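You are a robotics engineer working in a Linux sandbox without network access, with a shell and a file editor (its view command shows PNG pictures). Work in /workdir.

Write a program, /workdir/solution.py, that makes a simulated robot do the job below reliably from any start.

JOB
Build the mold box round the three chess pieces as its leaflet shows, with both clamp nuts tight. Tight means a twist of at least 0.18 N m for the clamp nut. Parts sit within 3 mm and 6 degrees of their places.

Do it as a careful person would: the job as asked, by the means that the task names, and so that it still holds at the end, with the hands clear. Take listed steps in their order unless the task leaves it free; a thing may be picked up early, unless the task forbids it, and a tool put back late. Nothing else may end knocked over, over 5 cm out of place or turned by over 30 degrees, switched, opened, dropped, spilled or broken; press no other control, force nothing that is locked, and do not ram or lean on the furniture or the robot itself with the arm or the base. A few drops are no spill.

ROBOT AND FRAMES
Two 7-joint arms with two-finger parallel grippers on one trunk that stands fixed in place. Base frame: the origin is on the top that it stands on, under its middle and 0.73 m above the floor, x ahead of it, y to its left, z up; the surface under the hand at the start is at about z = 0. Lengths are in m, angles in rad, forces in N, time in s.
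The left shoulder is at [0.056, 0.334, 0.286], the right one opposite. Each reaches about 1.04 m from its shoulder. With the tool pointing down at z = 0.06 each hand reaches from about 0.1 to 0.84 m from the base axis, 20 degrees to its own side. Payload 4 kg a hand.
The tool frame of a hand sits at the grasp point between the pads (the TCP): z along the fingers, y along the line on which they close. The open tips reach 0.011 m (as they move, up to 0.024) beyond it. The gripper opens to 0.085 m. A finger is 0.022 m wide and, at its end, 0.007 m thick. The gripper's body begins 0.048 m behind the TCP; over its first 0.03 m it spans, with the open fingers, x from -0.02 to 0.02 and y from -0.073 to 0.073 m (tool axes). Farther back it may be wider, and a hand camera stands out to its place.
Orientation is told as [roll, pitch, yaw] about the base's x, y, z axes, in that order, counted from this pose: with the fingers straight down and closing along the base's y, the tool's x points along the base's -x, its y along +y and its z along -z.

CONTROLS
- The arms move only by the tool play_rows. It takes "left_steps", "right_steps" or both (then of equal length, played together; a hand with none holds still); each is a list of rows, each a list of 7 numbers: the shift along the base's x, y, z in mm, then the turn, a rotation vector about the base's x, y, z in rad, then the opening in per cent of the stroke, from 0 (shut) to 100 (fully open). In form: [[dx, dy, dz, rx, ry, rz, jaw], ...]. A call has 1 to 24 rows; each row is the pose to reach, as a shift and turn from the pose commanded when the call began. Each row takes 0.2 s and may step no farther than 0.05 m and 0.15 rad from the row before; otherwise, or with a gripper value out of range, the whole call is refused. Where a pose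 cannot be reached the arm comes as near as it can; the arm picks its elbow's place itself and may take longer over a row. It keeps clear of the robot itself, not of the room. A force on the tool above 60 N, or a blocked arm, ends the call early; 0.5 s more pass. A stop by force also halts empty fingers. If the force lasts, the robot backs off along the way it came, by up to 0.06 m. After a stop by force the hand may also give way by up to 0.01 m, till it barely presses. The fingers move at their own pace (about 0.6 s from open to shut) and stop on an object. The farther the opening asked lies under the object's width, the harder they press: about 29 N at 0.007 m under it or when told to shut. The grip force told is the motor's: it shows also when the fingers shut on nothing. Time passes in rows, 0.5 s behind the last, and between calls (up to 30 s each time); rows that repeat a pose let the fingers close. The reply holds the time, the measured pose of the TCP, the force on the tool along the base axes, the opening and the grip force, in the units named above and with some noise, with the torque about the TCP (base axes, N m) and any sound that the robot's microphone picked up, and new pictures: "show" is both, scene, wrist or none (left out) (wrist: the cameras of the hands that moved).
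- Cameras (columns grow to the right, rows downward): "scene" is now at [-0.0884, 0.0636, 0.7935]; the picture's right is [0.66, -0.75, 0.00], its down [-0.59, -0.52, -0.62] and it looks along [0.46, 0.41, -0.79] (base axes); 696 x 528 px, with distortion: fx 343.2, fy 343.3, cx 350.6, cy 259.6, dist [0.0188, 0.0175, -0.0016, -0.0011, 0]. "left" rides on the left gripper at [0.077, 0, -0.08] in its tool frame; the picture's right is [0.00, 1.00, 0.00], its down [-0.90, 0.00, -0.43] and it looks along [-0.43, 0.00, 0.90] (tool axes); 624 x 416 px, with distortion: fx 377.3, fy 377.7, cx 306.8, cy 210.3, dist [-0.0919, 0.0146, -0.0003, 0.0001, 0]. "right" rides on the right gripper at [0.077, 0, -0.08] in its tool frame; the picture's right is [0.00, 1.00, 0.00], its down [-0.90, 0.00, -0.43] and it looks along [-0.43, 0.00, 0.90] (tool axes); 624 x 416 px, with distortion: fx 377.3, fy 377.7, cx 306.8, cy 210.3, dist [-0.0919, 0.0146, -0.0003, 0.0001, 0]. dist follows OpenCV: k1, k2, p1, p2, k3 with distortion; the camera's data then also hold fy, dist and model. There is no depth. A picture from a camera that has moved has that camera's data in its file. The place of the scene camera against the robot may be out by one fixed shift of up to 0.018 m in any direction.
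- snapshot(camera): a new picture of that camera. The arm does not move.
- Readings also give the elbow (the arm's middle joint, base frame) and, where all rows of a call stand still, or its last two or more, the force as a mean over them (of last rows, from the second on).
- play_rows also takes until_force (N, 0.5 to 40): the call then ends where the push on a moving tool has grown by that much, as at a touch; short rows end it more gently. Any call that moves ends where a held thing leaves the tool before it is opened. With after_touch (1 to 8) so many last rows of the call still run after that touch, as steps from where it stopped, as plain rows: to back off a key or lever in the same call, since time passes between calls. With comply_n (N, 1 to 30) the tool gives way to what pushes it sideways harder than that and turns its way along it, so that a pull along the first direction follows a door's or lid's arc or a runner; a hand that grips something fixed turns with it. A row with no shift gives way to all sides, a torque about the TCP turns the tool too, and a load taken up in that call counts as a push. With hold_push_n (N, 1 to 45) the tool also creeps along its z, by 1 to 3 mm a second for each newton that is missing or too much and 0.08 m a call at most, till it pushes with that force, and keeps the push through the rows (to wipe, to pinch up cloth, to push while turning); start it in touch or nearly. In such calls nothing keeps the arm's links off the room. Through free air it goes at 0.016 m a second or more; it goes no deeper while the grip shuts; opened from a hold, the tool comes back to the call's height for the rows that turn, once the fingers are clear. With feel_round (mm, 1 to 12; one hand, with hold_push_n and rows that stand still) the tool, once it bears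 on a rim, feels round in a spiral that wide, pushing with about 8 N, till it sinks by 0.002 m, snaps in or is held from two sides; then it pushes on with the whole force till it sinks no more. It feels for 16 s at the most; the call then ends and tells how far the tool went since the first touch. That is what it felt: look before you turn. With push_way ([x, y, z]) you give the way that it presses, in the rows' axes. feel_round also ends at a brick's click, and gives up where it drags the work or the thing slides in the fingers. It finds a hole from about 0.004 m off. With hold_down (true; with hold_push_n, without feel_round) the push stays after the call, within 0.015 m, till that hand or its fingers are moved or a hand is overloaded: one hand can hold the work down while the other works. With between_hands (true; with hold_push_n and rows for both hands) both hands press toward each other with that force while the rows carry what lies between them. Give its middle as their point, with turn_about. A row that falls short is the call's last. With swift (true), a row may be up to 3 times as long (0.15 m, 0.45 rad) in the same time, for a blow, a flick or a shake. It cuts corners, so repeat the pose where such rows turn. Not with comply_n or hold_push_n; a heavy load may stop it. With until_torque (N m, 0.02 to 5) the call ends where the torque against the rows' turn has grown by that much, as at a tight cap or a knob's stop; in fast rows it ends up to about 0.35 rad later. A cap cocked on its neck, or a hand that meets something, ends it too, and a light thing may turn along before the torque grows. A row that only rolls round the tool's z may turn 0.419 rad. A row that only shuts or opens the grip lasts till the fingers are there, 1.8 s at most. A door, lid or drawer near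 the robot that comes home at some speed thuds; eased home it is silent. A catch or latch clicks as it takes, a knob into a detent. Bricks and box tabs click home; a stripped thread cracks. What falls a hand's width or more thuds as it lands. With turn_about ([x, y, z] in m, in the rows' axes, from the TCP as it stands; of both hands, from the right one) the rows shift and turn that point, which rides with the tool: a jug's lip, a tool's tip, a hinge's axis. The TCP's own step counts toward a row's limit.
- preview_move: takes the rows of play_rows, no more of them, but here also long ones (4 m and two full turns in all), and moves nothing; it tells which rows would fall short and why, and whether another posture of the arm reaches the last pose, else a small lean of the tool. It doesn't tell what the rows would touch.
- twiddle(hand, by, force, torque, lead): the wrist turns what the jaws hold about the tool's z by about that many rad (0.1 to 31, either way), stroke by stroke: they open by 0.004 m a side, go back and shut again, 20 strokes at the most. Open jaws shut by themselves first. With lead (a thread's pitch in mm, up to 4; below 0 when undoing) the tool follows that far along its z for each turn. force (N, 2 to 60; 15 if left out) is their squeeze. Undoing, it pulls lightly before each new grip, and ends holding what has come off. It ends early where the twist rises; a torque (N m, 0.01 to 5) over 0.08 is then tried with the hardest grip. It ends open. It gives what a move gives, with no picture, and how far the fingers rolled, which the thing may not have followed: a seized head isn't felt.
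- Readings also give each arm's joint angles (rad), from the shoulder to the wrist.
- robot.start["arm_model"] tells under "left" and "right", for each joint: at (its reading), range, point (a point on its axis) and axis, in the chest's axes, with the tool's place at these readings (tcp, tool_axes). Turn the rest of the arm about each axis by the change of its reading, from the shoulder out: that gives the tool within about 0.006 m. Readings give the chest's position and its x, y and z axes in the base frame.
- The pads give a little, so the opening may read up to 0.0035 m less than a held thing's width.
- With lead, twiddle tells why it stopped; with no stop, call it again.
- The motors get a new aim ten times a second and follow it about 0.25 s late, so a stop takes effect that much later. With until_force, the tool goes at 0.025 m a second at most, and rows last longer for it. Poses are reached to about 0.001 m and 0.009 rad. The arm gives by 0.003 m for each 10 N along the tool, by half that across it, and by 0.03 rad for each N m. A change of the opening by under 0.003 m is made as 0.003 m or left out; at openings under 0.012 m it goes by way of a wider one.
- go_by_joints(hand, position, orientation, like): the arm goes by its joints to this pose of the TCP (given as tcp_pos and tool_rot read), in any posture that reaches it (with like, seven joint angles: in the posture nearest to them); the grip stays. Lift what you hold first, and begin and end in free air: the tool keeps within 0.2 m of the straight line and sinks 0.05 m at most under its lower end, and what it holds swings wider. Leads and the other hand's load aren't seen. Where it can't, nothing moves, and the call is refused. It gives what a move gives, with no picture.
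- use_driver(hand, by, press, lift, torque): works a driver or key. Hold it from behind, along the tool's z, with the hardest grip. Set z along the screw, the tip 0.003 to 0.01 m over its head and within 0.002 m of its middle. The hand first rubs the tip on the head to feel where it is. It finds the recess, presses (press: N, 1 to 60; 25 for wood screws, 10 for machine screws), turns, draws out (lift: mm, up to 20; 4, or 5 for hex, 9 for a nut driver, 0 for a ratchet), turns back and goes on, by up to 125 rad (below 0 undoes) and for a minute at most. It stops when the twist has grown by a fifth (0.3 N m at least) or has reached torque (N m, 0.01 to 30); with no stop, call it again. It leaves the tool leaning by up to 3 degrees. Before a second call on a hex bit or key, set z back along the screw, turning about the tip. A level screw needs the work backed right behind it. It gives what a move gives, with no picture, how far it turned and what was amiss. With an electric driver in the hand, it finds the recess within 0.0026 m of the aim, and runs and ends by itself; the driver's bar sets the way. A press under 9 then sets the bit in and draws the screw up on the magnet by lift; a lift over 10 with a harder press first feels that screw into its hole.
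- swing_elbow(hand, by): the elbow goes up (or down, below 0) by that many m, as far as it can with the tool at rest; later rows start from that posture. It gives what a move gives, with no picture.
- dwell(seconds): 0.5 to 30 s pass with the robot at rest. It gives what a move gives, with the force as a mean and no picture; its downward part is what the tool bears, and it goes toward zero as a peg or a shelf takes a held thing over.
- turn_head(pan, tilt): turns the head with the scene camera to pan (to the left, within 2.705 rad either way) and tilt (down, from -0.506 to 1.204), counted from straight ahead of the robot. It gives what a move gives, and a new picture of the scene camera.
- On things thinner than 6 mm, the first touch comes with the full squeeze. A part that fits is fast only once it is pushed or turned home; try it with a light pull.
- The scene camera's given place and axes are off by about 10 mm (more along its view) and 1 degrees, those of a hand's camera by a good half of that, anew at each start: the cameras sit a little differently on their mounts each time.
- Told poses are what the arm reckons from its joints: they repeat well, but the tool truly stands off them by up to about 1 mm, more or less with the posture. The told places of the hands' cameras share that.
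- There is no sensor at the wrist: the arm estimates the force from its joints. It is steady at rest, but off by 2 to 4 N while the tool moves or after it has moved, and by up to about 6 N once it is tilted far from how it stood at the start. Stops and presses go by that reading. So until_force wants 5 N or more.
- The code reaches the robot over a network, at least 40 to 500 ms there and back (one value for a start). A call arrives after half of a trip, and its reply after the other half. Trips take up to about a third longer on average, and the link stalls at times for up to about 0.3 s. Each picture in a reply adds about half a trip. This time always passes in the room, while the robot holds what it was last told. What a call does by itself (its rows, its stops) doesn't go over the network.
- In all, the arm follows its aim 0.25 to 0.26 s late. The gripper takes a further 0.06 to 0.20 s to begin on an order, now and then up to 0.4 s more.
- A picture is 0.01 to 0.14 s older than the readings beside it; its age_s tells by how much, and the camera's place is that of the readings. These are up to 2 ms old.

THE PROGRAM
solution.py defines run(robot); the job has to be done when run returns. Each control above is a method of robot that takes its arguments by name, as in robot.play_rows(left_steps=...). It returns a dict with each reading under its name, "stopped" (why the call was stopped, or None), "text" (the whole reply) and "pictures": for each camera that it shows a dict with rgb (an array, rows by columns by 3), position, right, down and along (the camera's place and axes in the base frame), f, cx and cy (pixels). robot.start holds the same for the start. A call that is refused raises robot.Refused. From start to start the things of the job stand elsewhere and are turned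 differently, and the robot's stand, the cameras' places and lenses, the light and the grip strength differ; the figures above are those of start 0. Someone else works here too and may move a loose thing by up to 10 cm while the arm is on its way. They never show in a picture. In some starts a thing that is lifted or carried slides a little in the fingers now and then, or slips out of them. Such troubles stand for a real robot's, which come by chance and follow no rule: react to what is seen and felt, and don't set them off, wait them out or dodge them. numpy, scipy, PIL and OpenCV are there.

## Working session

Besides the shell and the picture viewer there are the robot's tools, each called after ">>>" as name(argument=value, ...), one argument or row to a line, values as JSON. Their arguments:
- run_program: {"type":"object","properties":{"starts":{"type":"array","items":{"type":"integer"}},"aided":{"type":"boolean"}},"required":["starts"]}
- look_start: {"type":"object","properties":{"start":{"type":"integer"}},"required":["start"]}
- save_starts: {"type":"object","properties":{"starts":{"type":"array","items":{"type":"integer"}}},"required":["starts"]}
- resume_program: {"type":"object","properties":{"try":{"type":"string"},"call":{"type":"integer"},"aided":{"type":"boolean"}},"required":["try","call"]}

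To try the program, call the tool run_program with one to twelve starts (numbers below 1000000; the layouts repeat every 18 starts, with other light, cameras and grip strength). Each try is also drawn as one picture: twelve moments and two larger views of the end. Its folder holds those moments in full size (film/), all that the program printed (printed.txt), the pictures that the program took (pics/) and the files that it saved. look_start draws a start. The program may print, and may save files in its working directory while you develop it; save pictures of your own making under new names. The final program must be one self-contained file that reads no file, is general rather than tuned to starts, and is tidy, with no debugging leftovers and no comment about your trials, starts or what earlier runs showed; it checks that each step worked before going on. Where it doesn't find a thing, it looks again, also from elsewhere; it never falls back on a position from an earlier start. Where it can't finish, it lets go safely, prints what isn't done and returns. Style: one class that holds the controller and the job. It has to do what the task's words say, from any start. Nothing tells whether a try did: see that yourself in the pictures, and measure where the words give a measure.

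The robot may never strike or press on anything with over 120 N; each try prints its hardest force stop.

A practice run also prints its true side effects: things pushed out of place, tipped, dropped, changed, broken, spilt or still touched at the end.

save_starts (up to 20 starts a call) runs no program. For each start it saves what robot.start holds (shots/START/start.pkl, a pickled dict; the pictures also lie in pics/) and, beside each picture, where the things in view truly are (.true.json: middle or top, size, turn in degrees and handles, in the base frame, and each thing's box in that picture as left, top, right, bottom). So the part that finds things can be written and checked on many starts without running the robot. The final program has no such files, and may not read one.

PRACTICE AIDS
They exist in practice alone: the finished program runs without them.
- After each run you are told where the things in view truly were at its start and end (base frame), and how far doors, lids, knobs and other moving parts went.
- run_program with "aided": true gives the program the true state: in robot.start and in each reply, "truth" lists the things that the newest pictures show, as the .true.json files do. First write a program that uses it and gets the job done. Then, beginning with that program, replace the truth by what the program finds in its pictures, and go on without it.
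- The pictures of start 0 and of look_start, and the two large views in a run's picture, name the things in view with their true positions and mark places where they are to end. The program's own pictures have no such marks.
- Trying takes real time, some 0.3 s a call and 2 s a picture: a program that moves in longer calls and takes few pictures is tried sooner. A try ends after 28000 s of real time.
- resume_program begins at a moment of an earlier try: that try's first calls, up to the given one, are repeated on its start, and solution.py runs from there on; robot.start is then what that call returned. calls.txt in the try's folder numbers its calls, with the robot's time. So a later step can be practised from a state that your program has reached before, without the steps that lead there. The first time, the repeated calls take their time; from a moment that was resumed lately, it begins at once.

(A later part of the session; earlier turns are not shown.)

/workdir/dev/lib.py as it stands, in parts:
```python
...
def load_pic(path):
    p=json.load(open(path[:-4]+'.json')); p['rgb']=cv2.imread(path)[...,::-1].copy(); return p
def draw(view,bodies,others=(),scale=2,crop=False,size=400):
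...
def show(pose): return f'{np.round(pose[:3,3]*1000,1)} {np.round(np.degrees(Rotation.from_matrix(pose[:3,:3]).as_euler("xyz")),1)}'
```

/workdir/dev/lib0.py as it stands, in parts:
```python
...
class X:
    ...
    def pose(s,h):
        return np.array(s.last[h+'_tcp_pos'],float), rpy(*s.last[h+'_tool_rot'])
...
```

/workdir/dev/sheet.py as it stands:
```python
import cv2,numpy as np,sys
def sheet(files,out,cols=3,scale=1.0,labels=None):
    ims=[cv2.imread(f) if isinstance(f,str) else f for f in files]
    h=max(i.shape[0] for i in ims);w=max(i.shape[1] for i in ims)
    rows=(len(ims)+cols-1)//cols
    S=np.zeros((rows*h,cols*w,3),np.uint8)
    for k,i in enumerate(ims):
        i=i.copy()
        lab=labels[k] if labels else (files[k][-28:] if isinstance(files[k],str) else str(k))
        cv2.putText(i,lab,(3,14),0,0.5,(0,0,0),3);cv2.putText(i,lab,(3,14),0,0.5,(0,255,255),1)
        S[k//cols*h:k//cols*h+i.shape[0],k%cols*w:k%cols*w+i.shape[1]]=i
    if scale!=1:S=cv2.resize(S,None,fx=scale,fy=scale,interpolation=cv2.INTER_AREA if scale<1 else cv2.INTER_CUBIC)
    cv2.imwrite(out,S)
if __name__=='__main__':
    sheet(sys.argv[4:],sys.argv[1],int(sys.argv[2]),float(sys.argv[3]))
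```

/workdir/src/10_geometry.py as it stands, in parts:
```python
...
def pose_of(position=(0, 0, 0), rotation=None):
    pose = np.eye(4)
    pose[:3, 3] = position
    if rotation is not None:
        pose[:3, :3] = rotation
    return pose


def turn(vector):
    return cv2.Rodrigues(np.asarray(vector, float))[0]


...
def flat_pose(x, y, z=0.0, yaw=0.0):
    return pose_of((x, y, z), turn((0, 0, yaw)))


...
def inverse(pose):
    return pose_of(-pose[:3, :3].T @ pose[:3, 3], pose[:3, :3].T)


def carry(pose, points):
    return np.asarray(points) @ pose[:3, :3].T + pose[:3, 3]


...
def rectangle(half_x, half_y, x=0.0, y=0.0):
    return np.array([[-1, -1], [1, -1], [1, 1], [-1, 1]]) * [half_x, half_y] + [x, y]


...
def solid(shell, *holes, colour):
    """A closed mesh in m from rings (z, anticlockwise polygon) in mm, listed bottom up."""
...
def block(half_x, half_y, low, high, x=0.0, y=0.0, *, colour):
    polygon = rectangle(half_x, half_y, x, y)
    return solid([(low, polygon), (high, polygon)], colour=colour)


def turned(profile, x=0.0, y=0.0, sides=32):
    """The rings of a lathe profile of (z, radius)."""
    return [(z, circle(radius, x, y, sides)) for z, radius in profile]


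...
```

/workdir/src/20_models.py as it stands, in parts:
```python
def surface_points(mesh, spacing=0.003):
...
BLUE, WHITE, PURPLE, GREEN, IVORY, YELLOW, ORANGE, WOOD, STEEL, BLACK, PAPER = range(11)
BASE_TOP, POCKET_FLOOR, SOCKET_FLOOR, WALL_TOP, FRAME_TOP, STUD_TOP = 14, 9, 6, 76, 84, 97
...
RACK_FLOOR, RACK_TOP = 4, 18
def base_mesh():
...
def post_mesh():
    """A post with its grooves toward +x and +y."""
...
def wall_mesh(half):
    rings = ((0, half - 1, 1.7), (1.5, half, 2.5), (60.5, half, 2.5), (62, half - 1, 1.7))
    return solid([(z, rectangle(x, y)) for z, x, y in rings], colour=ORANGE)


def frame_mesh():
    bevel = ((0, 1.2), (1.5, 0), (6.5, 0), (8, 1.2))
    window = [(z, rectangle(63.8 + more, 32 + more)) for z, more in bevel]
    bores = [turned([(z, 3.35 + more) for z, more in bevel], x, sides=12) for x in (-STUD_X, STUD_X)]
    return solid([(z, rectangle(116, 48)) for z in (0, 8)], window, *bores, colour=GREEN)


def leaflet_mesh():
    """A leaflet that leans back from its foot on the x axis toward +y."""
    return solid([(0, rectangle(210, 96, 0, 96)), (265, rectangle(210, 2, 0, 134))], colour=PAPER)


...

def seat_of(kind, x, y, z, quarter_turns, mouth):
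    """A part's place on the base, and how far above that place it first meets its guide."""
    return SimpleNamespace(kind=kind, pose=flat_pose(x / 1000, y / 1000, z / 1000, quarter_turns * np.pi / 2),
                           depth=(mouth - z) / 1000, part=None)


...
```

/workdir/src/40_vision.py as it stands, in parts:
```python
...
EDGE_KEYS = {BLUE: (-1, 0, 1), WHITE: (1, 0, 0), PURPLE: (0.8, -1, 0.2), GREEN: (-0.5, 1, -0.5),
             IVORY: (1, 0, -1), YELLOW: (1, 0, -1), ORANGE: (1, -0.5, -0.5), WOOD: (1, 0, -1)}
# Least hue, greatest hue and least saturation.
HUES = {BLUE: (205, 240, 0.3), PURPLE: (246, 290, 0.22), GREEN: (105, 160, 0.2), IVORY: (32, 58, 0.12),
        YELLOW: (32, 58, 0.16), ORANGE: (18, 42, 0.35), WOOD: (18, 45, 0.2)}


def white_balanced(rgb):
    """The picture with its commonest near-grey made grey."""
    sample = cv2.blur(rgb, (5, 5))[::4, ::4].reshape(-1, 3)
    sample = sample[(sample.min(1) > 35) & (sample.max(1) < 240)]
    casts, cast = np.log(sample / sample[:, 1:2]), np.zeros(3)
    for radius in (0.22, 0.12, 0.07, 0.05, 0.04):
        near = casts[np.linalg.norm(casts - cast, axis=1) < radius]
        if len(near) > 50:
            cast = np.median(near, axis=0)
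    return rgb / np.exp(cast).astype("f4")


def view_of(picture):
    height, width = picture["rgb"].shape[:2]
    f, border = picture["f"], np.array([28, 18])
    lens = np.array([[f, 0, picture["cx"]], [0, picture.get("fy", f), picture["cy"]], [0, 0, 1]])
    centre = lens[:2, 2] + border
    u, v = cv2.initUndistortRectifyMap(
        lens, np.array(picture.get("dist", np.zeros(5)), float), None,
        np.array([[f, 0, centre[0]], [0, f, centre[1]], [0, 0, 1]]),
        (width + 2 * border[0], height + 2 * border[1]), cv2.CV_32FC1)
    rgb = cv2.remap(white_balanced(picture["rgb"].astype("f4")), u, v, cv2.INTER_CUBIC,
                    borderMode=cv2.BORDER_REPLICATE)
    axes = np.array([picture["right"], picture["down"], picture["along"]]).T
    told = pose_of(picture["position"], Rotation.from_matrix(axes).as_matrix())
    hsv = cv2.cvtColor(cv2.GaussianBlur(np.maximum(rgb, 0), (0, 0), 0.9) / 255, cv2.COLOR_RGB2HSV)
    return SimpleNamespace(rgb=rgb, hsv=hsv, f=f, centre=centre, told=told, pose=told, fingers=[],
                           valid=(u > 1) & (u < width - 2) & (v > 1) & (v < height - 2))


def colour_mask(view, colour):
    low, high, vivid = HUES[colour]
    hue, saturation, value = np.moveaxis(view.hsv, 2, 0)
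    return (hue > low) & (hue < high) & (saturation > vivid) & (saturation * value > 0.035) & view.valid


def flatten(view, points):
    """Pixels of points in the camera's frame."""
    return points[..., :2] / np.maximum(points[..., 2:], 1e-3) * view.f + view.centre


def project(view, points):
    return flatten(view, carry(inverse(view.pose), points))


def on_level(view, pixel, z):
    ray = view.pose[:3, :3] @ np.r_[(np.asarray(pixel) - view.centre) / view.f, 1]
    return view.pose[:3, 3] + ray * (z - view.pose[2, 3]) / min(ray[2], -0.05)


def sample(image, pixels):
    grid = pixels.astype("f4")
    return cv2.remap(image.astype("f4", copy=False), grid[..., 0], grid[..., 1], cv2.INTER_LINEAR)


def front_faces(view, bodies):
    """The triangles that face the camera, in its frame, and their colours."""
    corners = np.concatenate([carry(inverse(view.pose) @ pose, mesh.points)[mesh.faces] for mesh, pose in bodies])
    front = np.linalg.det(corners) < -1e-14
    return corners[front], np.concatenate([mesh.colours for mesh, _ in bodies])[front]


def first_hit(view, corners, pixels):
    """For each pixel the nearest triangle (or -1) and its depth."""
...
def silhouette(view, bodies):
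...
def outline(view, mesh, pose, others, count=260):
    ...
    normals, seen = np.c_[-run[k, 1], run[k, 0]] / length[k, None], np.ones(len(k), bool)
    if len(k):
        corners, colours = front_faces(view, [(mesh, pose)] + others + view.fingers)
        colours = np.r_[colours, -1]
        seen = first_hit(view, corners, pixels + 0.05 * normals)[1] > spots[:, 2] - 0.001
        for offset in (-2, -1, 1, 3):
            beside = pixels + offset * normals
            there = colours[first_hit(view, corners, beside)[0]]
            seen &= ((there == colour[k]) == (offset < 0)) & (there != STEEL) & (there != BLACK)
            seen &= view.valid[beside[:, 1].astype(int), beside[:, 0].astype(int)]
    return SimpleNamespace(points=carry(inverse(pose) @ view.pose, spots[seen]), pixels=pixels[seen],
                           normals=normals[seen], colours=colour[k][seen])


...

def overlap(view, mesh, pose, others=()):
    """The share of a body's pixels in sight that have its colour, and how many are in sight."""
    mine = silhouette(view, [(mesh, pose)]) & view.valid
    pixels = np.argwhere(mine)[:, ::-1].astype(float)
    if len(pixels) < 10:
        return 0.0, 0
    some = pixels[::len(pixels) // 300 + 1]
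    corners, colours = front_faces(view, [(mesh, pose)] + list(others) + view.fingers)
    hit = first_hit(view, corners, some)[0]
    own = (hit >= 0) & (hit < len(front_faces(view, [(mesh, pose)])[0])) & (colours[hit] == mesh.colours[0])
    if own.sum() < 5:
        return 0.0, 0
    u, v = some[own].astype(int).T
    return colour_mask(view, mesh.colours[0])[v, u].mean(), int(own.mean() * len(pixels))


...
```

View /workdir/v/a.png

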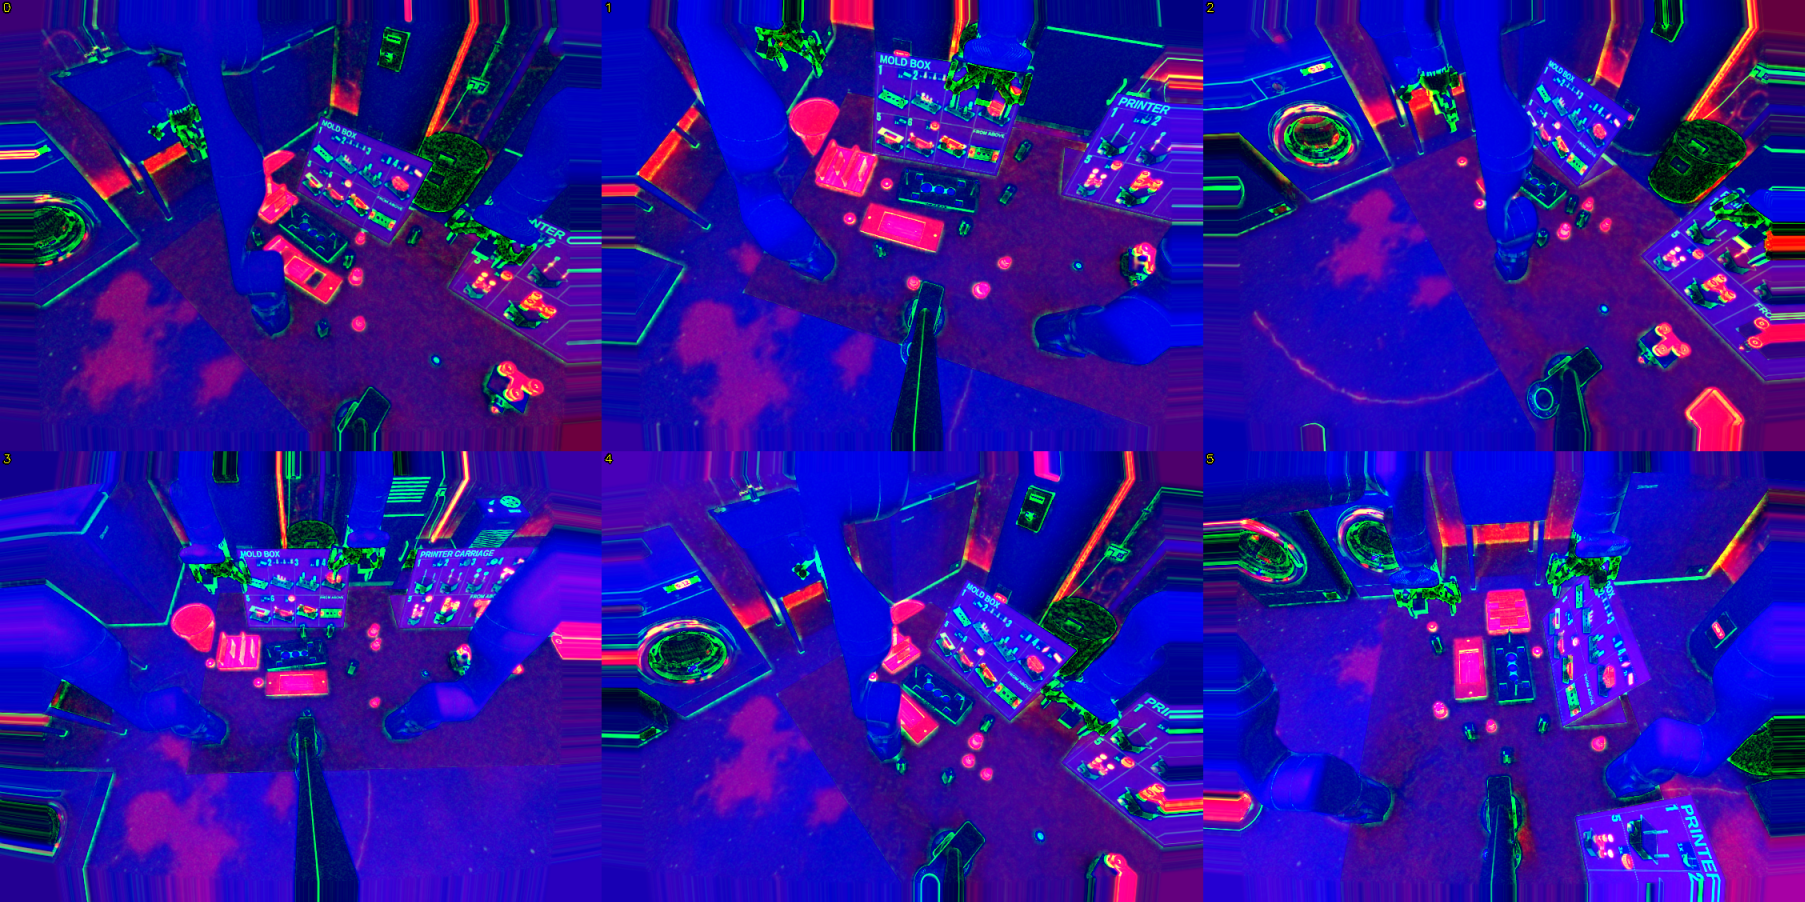

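```bash
cd /workdir && python - <<'EOF'
import re
p='src/20_models.py'; s=open(p).read()
a=s.index('def leaflet_mesh'); b=s.index('def seat_of')
s=s[:a]+'''def leaflet_mesh(foot):
    """A leaflet that leans back from the x axis toward +y, with a foot of this depth."""
    return solid([(0, rectangle(210, foot / 2, 0, foot / 2)), (265, rectangle(210, 1, 0, 134))], colour=PAPER)


def piece_mesh(*profile):
    return solid(turned(profile, sides=20), colour=IVORY)


def pattern_of(face, half, cell, window=(0, 0)):
    """Points in and round a rectangular face, weighed to tell how well a colour fills just that face."""
    grid = np.dstack(np.meshgrid(*(np.arange(step / 2 - h - 3 * cell[0], h + 3 * cell[0], step)
                                   for h, step in zip(half, cell)))).reshape(-1, 2)
    inside = (np.abs(grid) < half).all(1) & ~(np.abs(grid) < window).all(1)
    points = carry(face, np.c_[grid, np.zeros(len(grid))] / 1000)
    points[:, 2] = np.maximum(points[:, 2].round(4), 0)
    return SimpleNamespace(points=points, cell=cell[0] / 1000,
                           weights=(inside / inside.sum() - ~inside / (~inside).sum()) / 2)


def kind_of(mesh, width=0, holds=(), deep=0, spins=1, turns=1, room=0, pattern=None, hull=None, spacing=3):
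    """A kind of thing and how it is held.

    width: between the pads; holds: points that the pads close on, `deep` above their tips;
    spins: ways for the hand to face; turns: ways that it fits its seat; room: extra opening.
    """
    low, high = mesh.points.min(0), mesh.points.max(0)
    return SimpleNamespace(
        mesh=mesh, cloud=surface_points(hull or mesh, spacing / 1000), colour=mesh.colours[0], pattern=pattern,
        middle=(low + high) / 2, half=(high - low) / 2, width=width / 1000, deep=deep / 1000,
        holds=np.array(holds) / 1000, spins=spins, turns=turns, room=room / 1000)


ANY = 24
LEAFLET_FACE = pose_of((0, 0.067, 0.1325), turn((np.arctan2(265, 134), 0, 0)))
KINDS = {
    "base": kind_of(base_mesh(), spacing=4, pattern=pattern_of(flat_pose(0, 0, BASE_TOP / 1000), (118, 54), (6, 6))),
    "rack": kind_of(block(72, 75, 0, RACK_TOP, colour=WOOD), spacing=5,
                    pattern=pattern_of(flat_pose(0, 0, RACK_TOP / 1000), (72, 75), (6, 6))),
    "leaflet": kind_of(leaflet_mesh(2), hull=leaflet_mesh(193), spacing=12,
                       pattern=pattern_of(LEAFLET_FACE, (210, 148), (12, 24))),
    "rook": kind_of(piece_mesh((0, 18), (7, 18), (8, 17), (12, 10.8), (36, 9.5), (36.2, 13.4),
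                               (44, 13.4), (47, 12)), 27, [(0, 0, 41)], 11, ANY, ANY, 18),
    "bishop": kind_of(piece_mesh((0, 15.5), (7, 15.5), (8, 14.5), (12, 9.6), (33.2, 4.8), (33.4, 8.9),
                                 (35, 8.9), (35.2, 4.5), (40.6, 8.4), (43.6, 8.4), (55, 1.8)),
                      18, [(0, 0, 37)], 11, ANY, ANY, 18),
    "pawn": kind_of(piece_mesh((0, 13), (7, 13), (8, 12), (12, 8.4), (27.2, 4.4), (27.4, 8.9), (29, 8.9),
                               (29.2, 4), (31.8, 6.6), (34.7, 7.8), (38.1, 7.8), (41, 6.6), (43.2, 4.2),
                               (44.4, 1.4)), 18, [(0, 0, 31)], 11, ANY, ANY, 18),
    "post": kind_of(post_mesh(), 20, [(0, 0, 57)], 12, 4, 1, 18),
    "long wall": kind_of(wall_mesh(62.5), 5, [(0, 0, 54)], 9, 2, 2, 18),
    "short wall": kind_of(wall_mesh(30.5), 5, [(0, 0, 54)], 6, 2, 2, 18),
    "frame": kind_of(frame_mesh(), 16, [(x, y, 4) for x in (0, -22, 22, -40, 40) for y in (-40, 40)], 7, 2, 2, 16,
                     pattern=pattern_of(flat_pose(0, 0, 0.018), (116, 48), (5, 5), (64, 32))),
    "nut": kind_of(solid(turned([(0, 13), (14, 13)], sides=24),
                         turned([(0, 4), (1.5, 3), (12.5, 3), (14, 4)], sides=12), colour=YELLOW),
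                   26, [(0, 0, 7)], 4, ANY, ANY, 16),
}


'''+s[b:]
open(p,'w').write(s)

p='src/40_vision.py'; s=open(p).read()
s=s.replace('''ORANGE: (1, -0.5, -0.5), WOOD: (1, 0, -1)}
''','''ORANGE: (1, -0.5, -0.5), WOOD: (1, 0, -1),
             PAPER: (0.2, 0.2, 0.2)}
''')
s=s.replace('''WOOD: (18, 45, 0.2)}

''','''WOOD: (18, 45, 0.2)}
# BLENDS[a, b]: a thing of colour a can't be made out next to one of colour b; the last column is the table.
BLENDS = np.eye(PAPER + 1, PAPER + 2, dtype=bool)
BLENDS[:, [STEEL, BLACK, PAPER]] = True
BLENDS[np.ix_([IVORY, YELLOW, WOOD], [IVORY, YELLOW, ORANGE, WOOD])] = True

''')
a=s.index('def white_balanced'); b=s.index('def view_of')
s=s[:a]+'''def colour_cast(rgb):
    """The commonest near-grey of a picture, as a share of its green."""
    pixels = cv2.blur(rgb.astype("f4"), (5, 5))[::4, ::4].reshape(-1, 3)
    pixels = pixels[(pixels.min(1) > 35) & (pixels.max(1) < 240)]
    casts, cast = np.log(pixels / pixels[:, 1:2]), np.zeros(3)
    for radius in (0.22, 0.12, 0.07, 0.05, 0.04):
        near = casts[np.linalg.norm(casts - cast, axis=1) < radius]
        if len(near) > 50:
            cast = np.median(near, axis=0)
    return np.exp(cast)


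'''+s[b:]
s=s.replace('def view_of(picture):','def view_of(picture, cast):')
s=s.replace('''cv2.remap(white_balanced(picture["rgb"].astype("f4")), u, v, cv2.INTER_CUBIC,
                    borderMode=cv2.BORDER_REPLICATE)''','''cv2.remap((picture["rgb"] / cast).astype("f4"), u, v, cv2.INTER_CUBIC, borderMode=cv2.BORDER_REPLICATE)''')
s=s.replace('''def colour_mask(view, colour):
''','''def grown(mask, pixels):
    return cv2.dilate(mask.astype("u1"), np.ones((2 * pixels + 1,) * 2)) > 0


def paper_mask(view):
    """Where a picture is bright and has print on it."""
    grey = view.rgb.mean(2)
    blank = cv2.morphologyEx(grey, cv2.MORPH_CLOSE, np.ones((7, 7)))
    bright = blank > 1.35 * np.percentile(grey[view.valid], 30)
    printed = grown(bright & (grey < 0.7 * blank), 14) & bright & (view.hsv[..., 1] < 0.3)
    return ~grown(~grown(printed, 8), 8) & view.valid


def colour_mask(view, colour):
    if colour == PAPER:
        return paper_mask(view)
''')
s=s.replace('''            seen &= ((there == colour[k]) == (offset < 0)) & (there != STEEL) & (there != BLACK)
''','''            seen &= there == colour[k] if offset < 0 else ~BLENDS[colour[k], there]
''')
a=s.index('def overlap')
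s=s[:a]+'''def agreement(view, mesh, pose, others=()):
    """How well a body's colour fills just its shape in a picture, and the share of it that is in sight."""
    points = carry(inverse(view.pose) @ pose, mesh.points)
    if points[:, 2].max() < 0.05:
        return 0.0, 0.0
    size = np.array(view.valid.shape[::-1])
    flat = np.clip(flatten(view, points), -size, 2 * size)
    step = max(np.sqrt(np.ptp(flat, axis=0).prod() / 900), 1)
    grid = np.dstack(np.meshgrid(*(np.arange(low - 3 * step, high + 3 * step, step)
                                   for low, high in zip(flat.min(0), flat.max(0)))))
    pixels, own = grid.reshape(-1, 2), front_faces(view, [(mesh, pose)])[0]
    shape = first_hit(view, own, pixels)[0] >= 0
    corners, colours = front_faces(view, [(mesh, pose)] + list(others) + view.fingers)
    hit = first_hit(view, corners, pixels)[0]
    colour, there = mesh.colours[0], np.r_[colours, -1][hit]
    valid = sample(view.valid, grid).ravel() > 0.9
    mine = (hit >= 0) & (hit < len(own)) & (there == colour) & valid
    round_it = grown(shape.reshape(grid.shape[:2]), 3).ravel() & ~mine & ~BLENDS[colour, there] & valid
    coloured = sample(colour_mask(view, colour), grid).ravel() > 0.5
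    return ((coloured & mine).sum() / max((mine | coloured & round_it).sum(), 1),
            mine.sum() / max(shape.sum(), 1))


def search(views, kind, others=()):
    """The level pose at which a kind's pattern agrees best with the pictures, and how well (up to 1)."""
    pattern, fields, layers = kind.pattern, [], []
    for view in views:
        known = view.valid & ~silhouette(view, list(others) + view.fingers)
        fields.append(np.dstack([(2.0 * colour_mask(view, kind.colour) - 1) * known, known]).astype("f4"))
    xs, ys = np.arange(-0.3, 1.2, pattern.cell), np.arange(-1.2, 1.2, pattern.cell)
    for z in np.unique(pattern.points[:, 2]):
        ground = np.dstack(np.meshgrid(xs, ys, z))
        total = sum(sample(field, project(view, ground)) for view, field in zip(views, fields))
        layers.append((total[..., 0] / np.maximum(total[..., 1], 1), pattern.points[:, 2] == z))
    half = int(np.linalg.norm(pattern.points[:, :2], axis=1).max() / pattern.cell) + 1
    best = (None, -np.inf)
    for yaw in np.radians(np.arange(0, 180 if len(layers) == 1 else 360, 4)):
        u, v = np.round(pattern.points @ turn((0, 0, yaw))[:2].T / pattern.cell).astype(int).T + half
        scores = 0
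        for layer, rows in layers:
            kernel = np.zeros((2 * half + 1,) * 2, "f4")
            np.add.at(kernel, (v[rows], u[rows]), pattern.weights[rows])
            scores = scores + cv2.filter2D(layer, -1, kernel, borderType=cv2.BORDER_CONSTANT)
        row, column = np.unravel_index(scores.argmax(), scores.shape)
        if scores[row, column] > best[1]:
            best = (flat_pose(xs[column], ys[row], 0, yaw), scores[row, column])
    return best


def blobs(view, colour, bodies):
    """The middles of patches of a colour, of a small part's size, that the bodies don't account for."""
    alike = [body for body in bodies if BLENDS[colour, body[0].colours[0]]]
    mask = colour_mask(view, colour) & ~grown(silhouette(view, alike + view.fingers), 3)
    stats, middles = cv2.connectedComponentsWithStats(grown(~grown(~mask, 1), 1).astype("u1"))[2:]
    found = []
    for area, middle in zip(stats[1:, cv2.CC_STAT_AREA], middles[1:]):
        distance = np.linalg.norm(on_level(view, middle, 0.02) - view.pose[:3, 3])
        if distance < 0.8 and 0.012 < np.sqrt(area) * distance / view.f < 0.07:
            found.append(middle)
    return found


def turned_by_grooves(view, pose):
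    """A post's pose, turned so that its grooves lie where the picture has them, and how plain that is."""
    patch = np.array([(x, y, 68.7) for x in (6.2, 7.2, 8.2) for y in (-1.5, 0, 1.5)]) / 1000
    turns = [pose @ flat_pose(0, 0, 0, k * np.pi / 2) for k in range(4)]
    top = np.median(sample(view.rgb, project(view, carry(pose, patch - [0.0072, 0, 0]))[None])[0], axis=0)
    unlike = np.array([np.linalg.norm(sample(view.rgb, project(view, carry(way, patch))[None])[0] - top, axis=1).mean()
                       for way in turns]) / np.linalg.norm(top)
    pairs = np.log(unlike + 0.03) + np.log(np.roll(unlike, -1) + 0.03)
    return turns[pairs.argmax()], pairs.max() - np.sort(pairs)[-2]
'''
open(p,'w').write(s)
EOF
cd dev && cat >> lib.py <<'EOF'
def load_view(path):
    p=load_pic(path); return view_of(p,colour_cast(p['rgb']))
EOF
cat > t3.py <<'EOF'
from lib import *
ims=[]
for s in range(18):
    v=load_view(f'../shots/{s}/pics/000_scene.png')
    t=time.time(); bodies=[]; out=[]
    for k in range(3):
        p,sc=search([v],KINDS['leaflet'],bodies); out.append(f'{show(p)} {sc:.2f}')
        if sc>0.3: bodies.append((KINDS['leaflet'].mesh,p))
    tr=[t['centre'] for c in ('scene','left','right') for t in json.load(open(f'../shots/{s}/pics/000_{c}.true.json'))['things'] if t['name']=='leaflet'][:1]
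    print(s,out,tr,round(time.time()-t,1))
    L=list(bodies)
    for k in ('base','frame','rack'):
        p,sc=search([v],KINDS[k],bodies); print('   ',k,show(p),round(sc,2),end=''); bodies.append((KINDS[k].mesh,p))
    print()
    m=paper_mask(v); v.rgb[m]=v.rgb[m]*[0.6,1,0.6]
    ims.append(draw(v,bodies,scale=1))
sheet(ims[:9],'../v/a.png',3,0.85);sheet(ims[9:],'../v/b.png',3,0.85)
EOF
python t3.py
```

```text
0 ['[480. 396.   0.] [  0.   0. -88.] 0.94', '[480. 396.   0.] [  0.   0. -88.] 0.41', '[480. 396.   0.] [  0.   0. -88.] 0.41'] [] 5.9
    base [360. 414.   0.] [ 0.  0. 88.] 0.72    frame [220. 335.   0.] [ 0.  0. 96.] 0.64    rack [366. 624.   0.] [ 0.  0. 92.] 0.62
1 ['[480. 420.   0.] [  0.   0. -84.] 0.80', '[ 492. -240.    0.] [  0.   0. -88.] 0.60', '[ 708. 1056.    0.] [   0.    0. -128.] 0.52'] [] 5.8
    base [372. 408.   0.] [ 0.  0. 88.] 0.73    frame [240. 425.   0.] [ 0.  0. 88.] 0.69    rack [378. 612.   0.] [ 0.  0. 84.] 0.46
2 ['[456.  96.   0.] [  0.   0. -92.] 0.76', '[ 612. -360.    0.] [  0.   0. 164.] 0.59', '[444.  96.   0.] [  0.   0. -92.] 0.41'] [[0.577, 0.104, 0.133]] 5.9
    base [372.  48.   0.] [ 0.  0. 96.] 0.63    frame [220. 125.   0.] [ 0.  0. 92.] 0.88    rack [360. 342.   0.] [ 0.  0. 88.] 0.62
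3 ['[456. 492.   0.] [  0.   0. -88.] 0.76', '[ 744. -168.    0.] [ 0.  0. 64.] 0.45', '[552. 276.   0.] [0. 0. 0.] 0.35'] [] 6.1
    base [330. 474.   0.] [ 0.  0. 88.] 0.6    frame [195. 475.   0.] [ 0.  0. 88.] 0.46    rack [342. 684.   0.] [ 0.  0. 80.] 0.63
4 ['[432. 648.   0.] [  0.   0. -88.] 0.74', '[420. 120.   0.] [   0.    0. -148.] 0.44', '[408. 120.   0.] [   0.    0. -148.] 0.41'] [] 6.4
    base [324. 552.   0.] [  0.   0. 100.] 0.53    frame [210. 595.   0.] [  0.   0. 148.] 0.18    rack [318. 498.   0.] [ 0.  0. 12.] 0.32
5 ['[468.  48.   0.] [  0.   0. -84.] 0.80', '[ 600. -444.    0.] [  0.   0. 160.] 0.59', '[ 924. 1008.    0.] [   0.    0. -124.] 0.54'] [[0.582, 0.063, 0.133]] 6.4
    base [372.  54.   0.] [ 0.  0. 76.] 0.7    frame [185.  55.   0.] [ 0.  0. 84.] 0.84    rack [366. 264.   0.] [  0.   0. 176.] 0.63
6 ['[504.  96.   0.] [  0.   0. -84.] 0.85', '[ 504. -492.    0.] [  0.   0. -84.] 0.62', '[ 948. 1104.    0.] [  0.   0. 176.] 0.51'] [[0.592, 0.098, 0.133]] 6.2
    base [366.  90.   0.] [ 0.  0. 92.] 0.72    frame [235. 130.   0.] [ 0.  0. 88.] 0.84    rack [378. 348.   0.] [ 0.  0. 88.] 0.62
7 ['[480. -12.   0.] [  0.   0. -84.] 0.85', '[ 468. -612.    0.] [  0.   0. -92.] 0.71', '[ 948. 1032.    0.] [   0.    0. -112.] 0.57'] [[0.593, 0.002, 0.133]] 5.1
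    base [372.   6.   0.] [ 0.  0. 80.] 0.77    frame [230.  20.   0.] [ 0.  0. 92.] 0.85    rack [366. 246.   0.] [ 0.  0. 92.] 0.73
8 ['[ 480. -636.    0.] [  0.   0. -92.] 0.74', '[504.  36.   0.] [  0.   0. -84.] 0.62', '[ 864. -264.    0.] [  0.   0. 100.] 0.37'] [[0.599, 0.051, 0.133]] 5.3
    base [384.  48.   0.] [  0.   0. 108.] 0.65    frame [225.  -0.   0.] [ 0.  0. 88.] 0.81    rack [372. 258.   0.] [0. 0. 0.] 0.59
9 ['[516.  12.   0.] [  0.   0. -96.] 0.82', '[ 492. -660.    0.] [  0.   0. -92.] 0.76', '[1068.  948.    0.] [ 0.  0. 88.] 0.44'] [[0.596, 0.028, 0.133]] 5.7
    base [366.  12.   0.] [ 0.  0. 96.] 0.66    frame [240.  10.   0.] [ 0.  0. 88.] 0.8    rack [384. 234.   0.] [ 0.  0. 88.] 0.63
10 ['[ 456. -612.    0.] [  0.   0. -92.] 0.83', '[468. -48.   0.] [  0.   0. -88.] 0.78', '[456. -48.   0.] [  0.   0. -92.] 0.39'] [[0.591, -0.038, 0.133]] 5.5
    base [390.  48.   0.] [ 0.  0. 88.] 0.63    frame [250.  15.   0.] [ 0.  0. 92.] 0.85    rack [360. 258.   0.] [0. 0. 4.] 0.67
11 ['[ 468. -600.    0.] [  0.   0. -92.] 0.85', '[480.  12.   0.] [  0.   0. -88.] 0.67', '[468.  12.   0.] [  0.   0. -88.] 0.48'] [[0.596, -0.013, 0.133]] 5.6
    base [342.  42.   0.] [ 0.  0. 92.] 0.73    frame [220.  45.   0.] [ 0.  0. 92.] 0.82    rack [354. 264.   0.] [ 0.  0. 88.] 0.66
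12 ['[468.  36.   0.] [  0.   0. -88.] 0.88', '[ 588. -456.    0.] [  0.   0. 160.] 0.58', '[ 936. 1068.    0.] [   0.    0. -132.] 0.57'] [[0.592, 0.039, 0.133]] 6.1
    base [348.  42.   0.] [ 0.  0. 88.] 0.71    frame [210.  25.   0.] [ 0.  0. 92.] 0.87    rack [342. 252.   0.] [ 0.  0. 88.] 0.65
13 ['[432. 324.   0.] [  0.   0. -96.] 0.86', '[276. 984.   0.] [ 0.  0. 28.] 0.40', '[276. 972.   0.] [ 0.  0. 28.] 0.44'] [] 6.0
    base [306. 354.   0.] [ 0.  0. 96.] 0.67    frame [175. 375.   0.] [ 0.  0. 88.] 0.47    rack [324. 588.   0.] [ 0.  0. 80.] 0.62
14 ['[504.  48.   0.] [  0.   0. -92.] 0.86', '[ 468. -612.    0.] [  0.   0. -96.] 0.69', '[504.  48.   0.] [  0.   0. -92.] 0.41'] [[0.599, 0.042, 0.133]] 6.0
    base [396.  18.   0.] [ 0.  0. 92.] 0.68    frame [235.  35.   0.] [ 0.  0. 88.] 0.83    rack [372. 258.   0.] [ 0.  0. 88.] 0.62
15 ['[ 408. -192.    0.] [  0.   0. 180.] 0.75', '[ 828. -540.    0.] [  0.   0. -32.] 0.46', '[ -12. -312.    0.] [ 0.  0. 96.] 0.41'] [[0.424, -0.295, 0.133]] 5.9
    base [414. -72.   0.] [0. 0. 0.] 0.78    frame [430.  65.   0.] [0. 0. 0.] 0.9    rack [684. -78.   0.] [ 0.  0. 88.] 0.71
16 ['[492. 492.   0.] [  0.   0. -88.] 0.85', '[564. -60.   0.] [   0.    0. -108.] 0.49', '[-36. 816.   0.] [   0.    0. -168.] 0.46'] [] 5.8
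    base [360. 462.   0.] [ 0.  0. 92.] 0.7    frame [235. 480.   0.] [ 0.  0. 88.] 0.73    rack [378. 690.   0.] [ 0.  0. 92.] 0.5
17 ['[468. 180.   0.] [  0.   0. -92.] 0.86', '[ 468. -516.    0.] [  0.   0. -92.] 0.83', '[900. 888.   0.] [ 0.  0. 88.] 0.43'] [[0.596, 0.192, 0.133]] 5.9
    base [366.  90.   0.] [ 0.  0. 96.] 0.75    frame [225. 100.   0.] [ 0.  0. 92.] 0.87    rack [348. 336.   0.] [ 0.  0. 88.] 0.68
```

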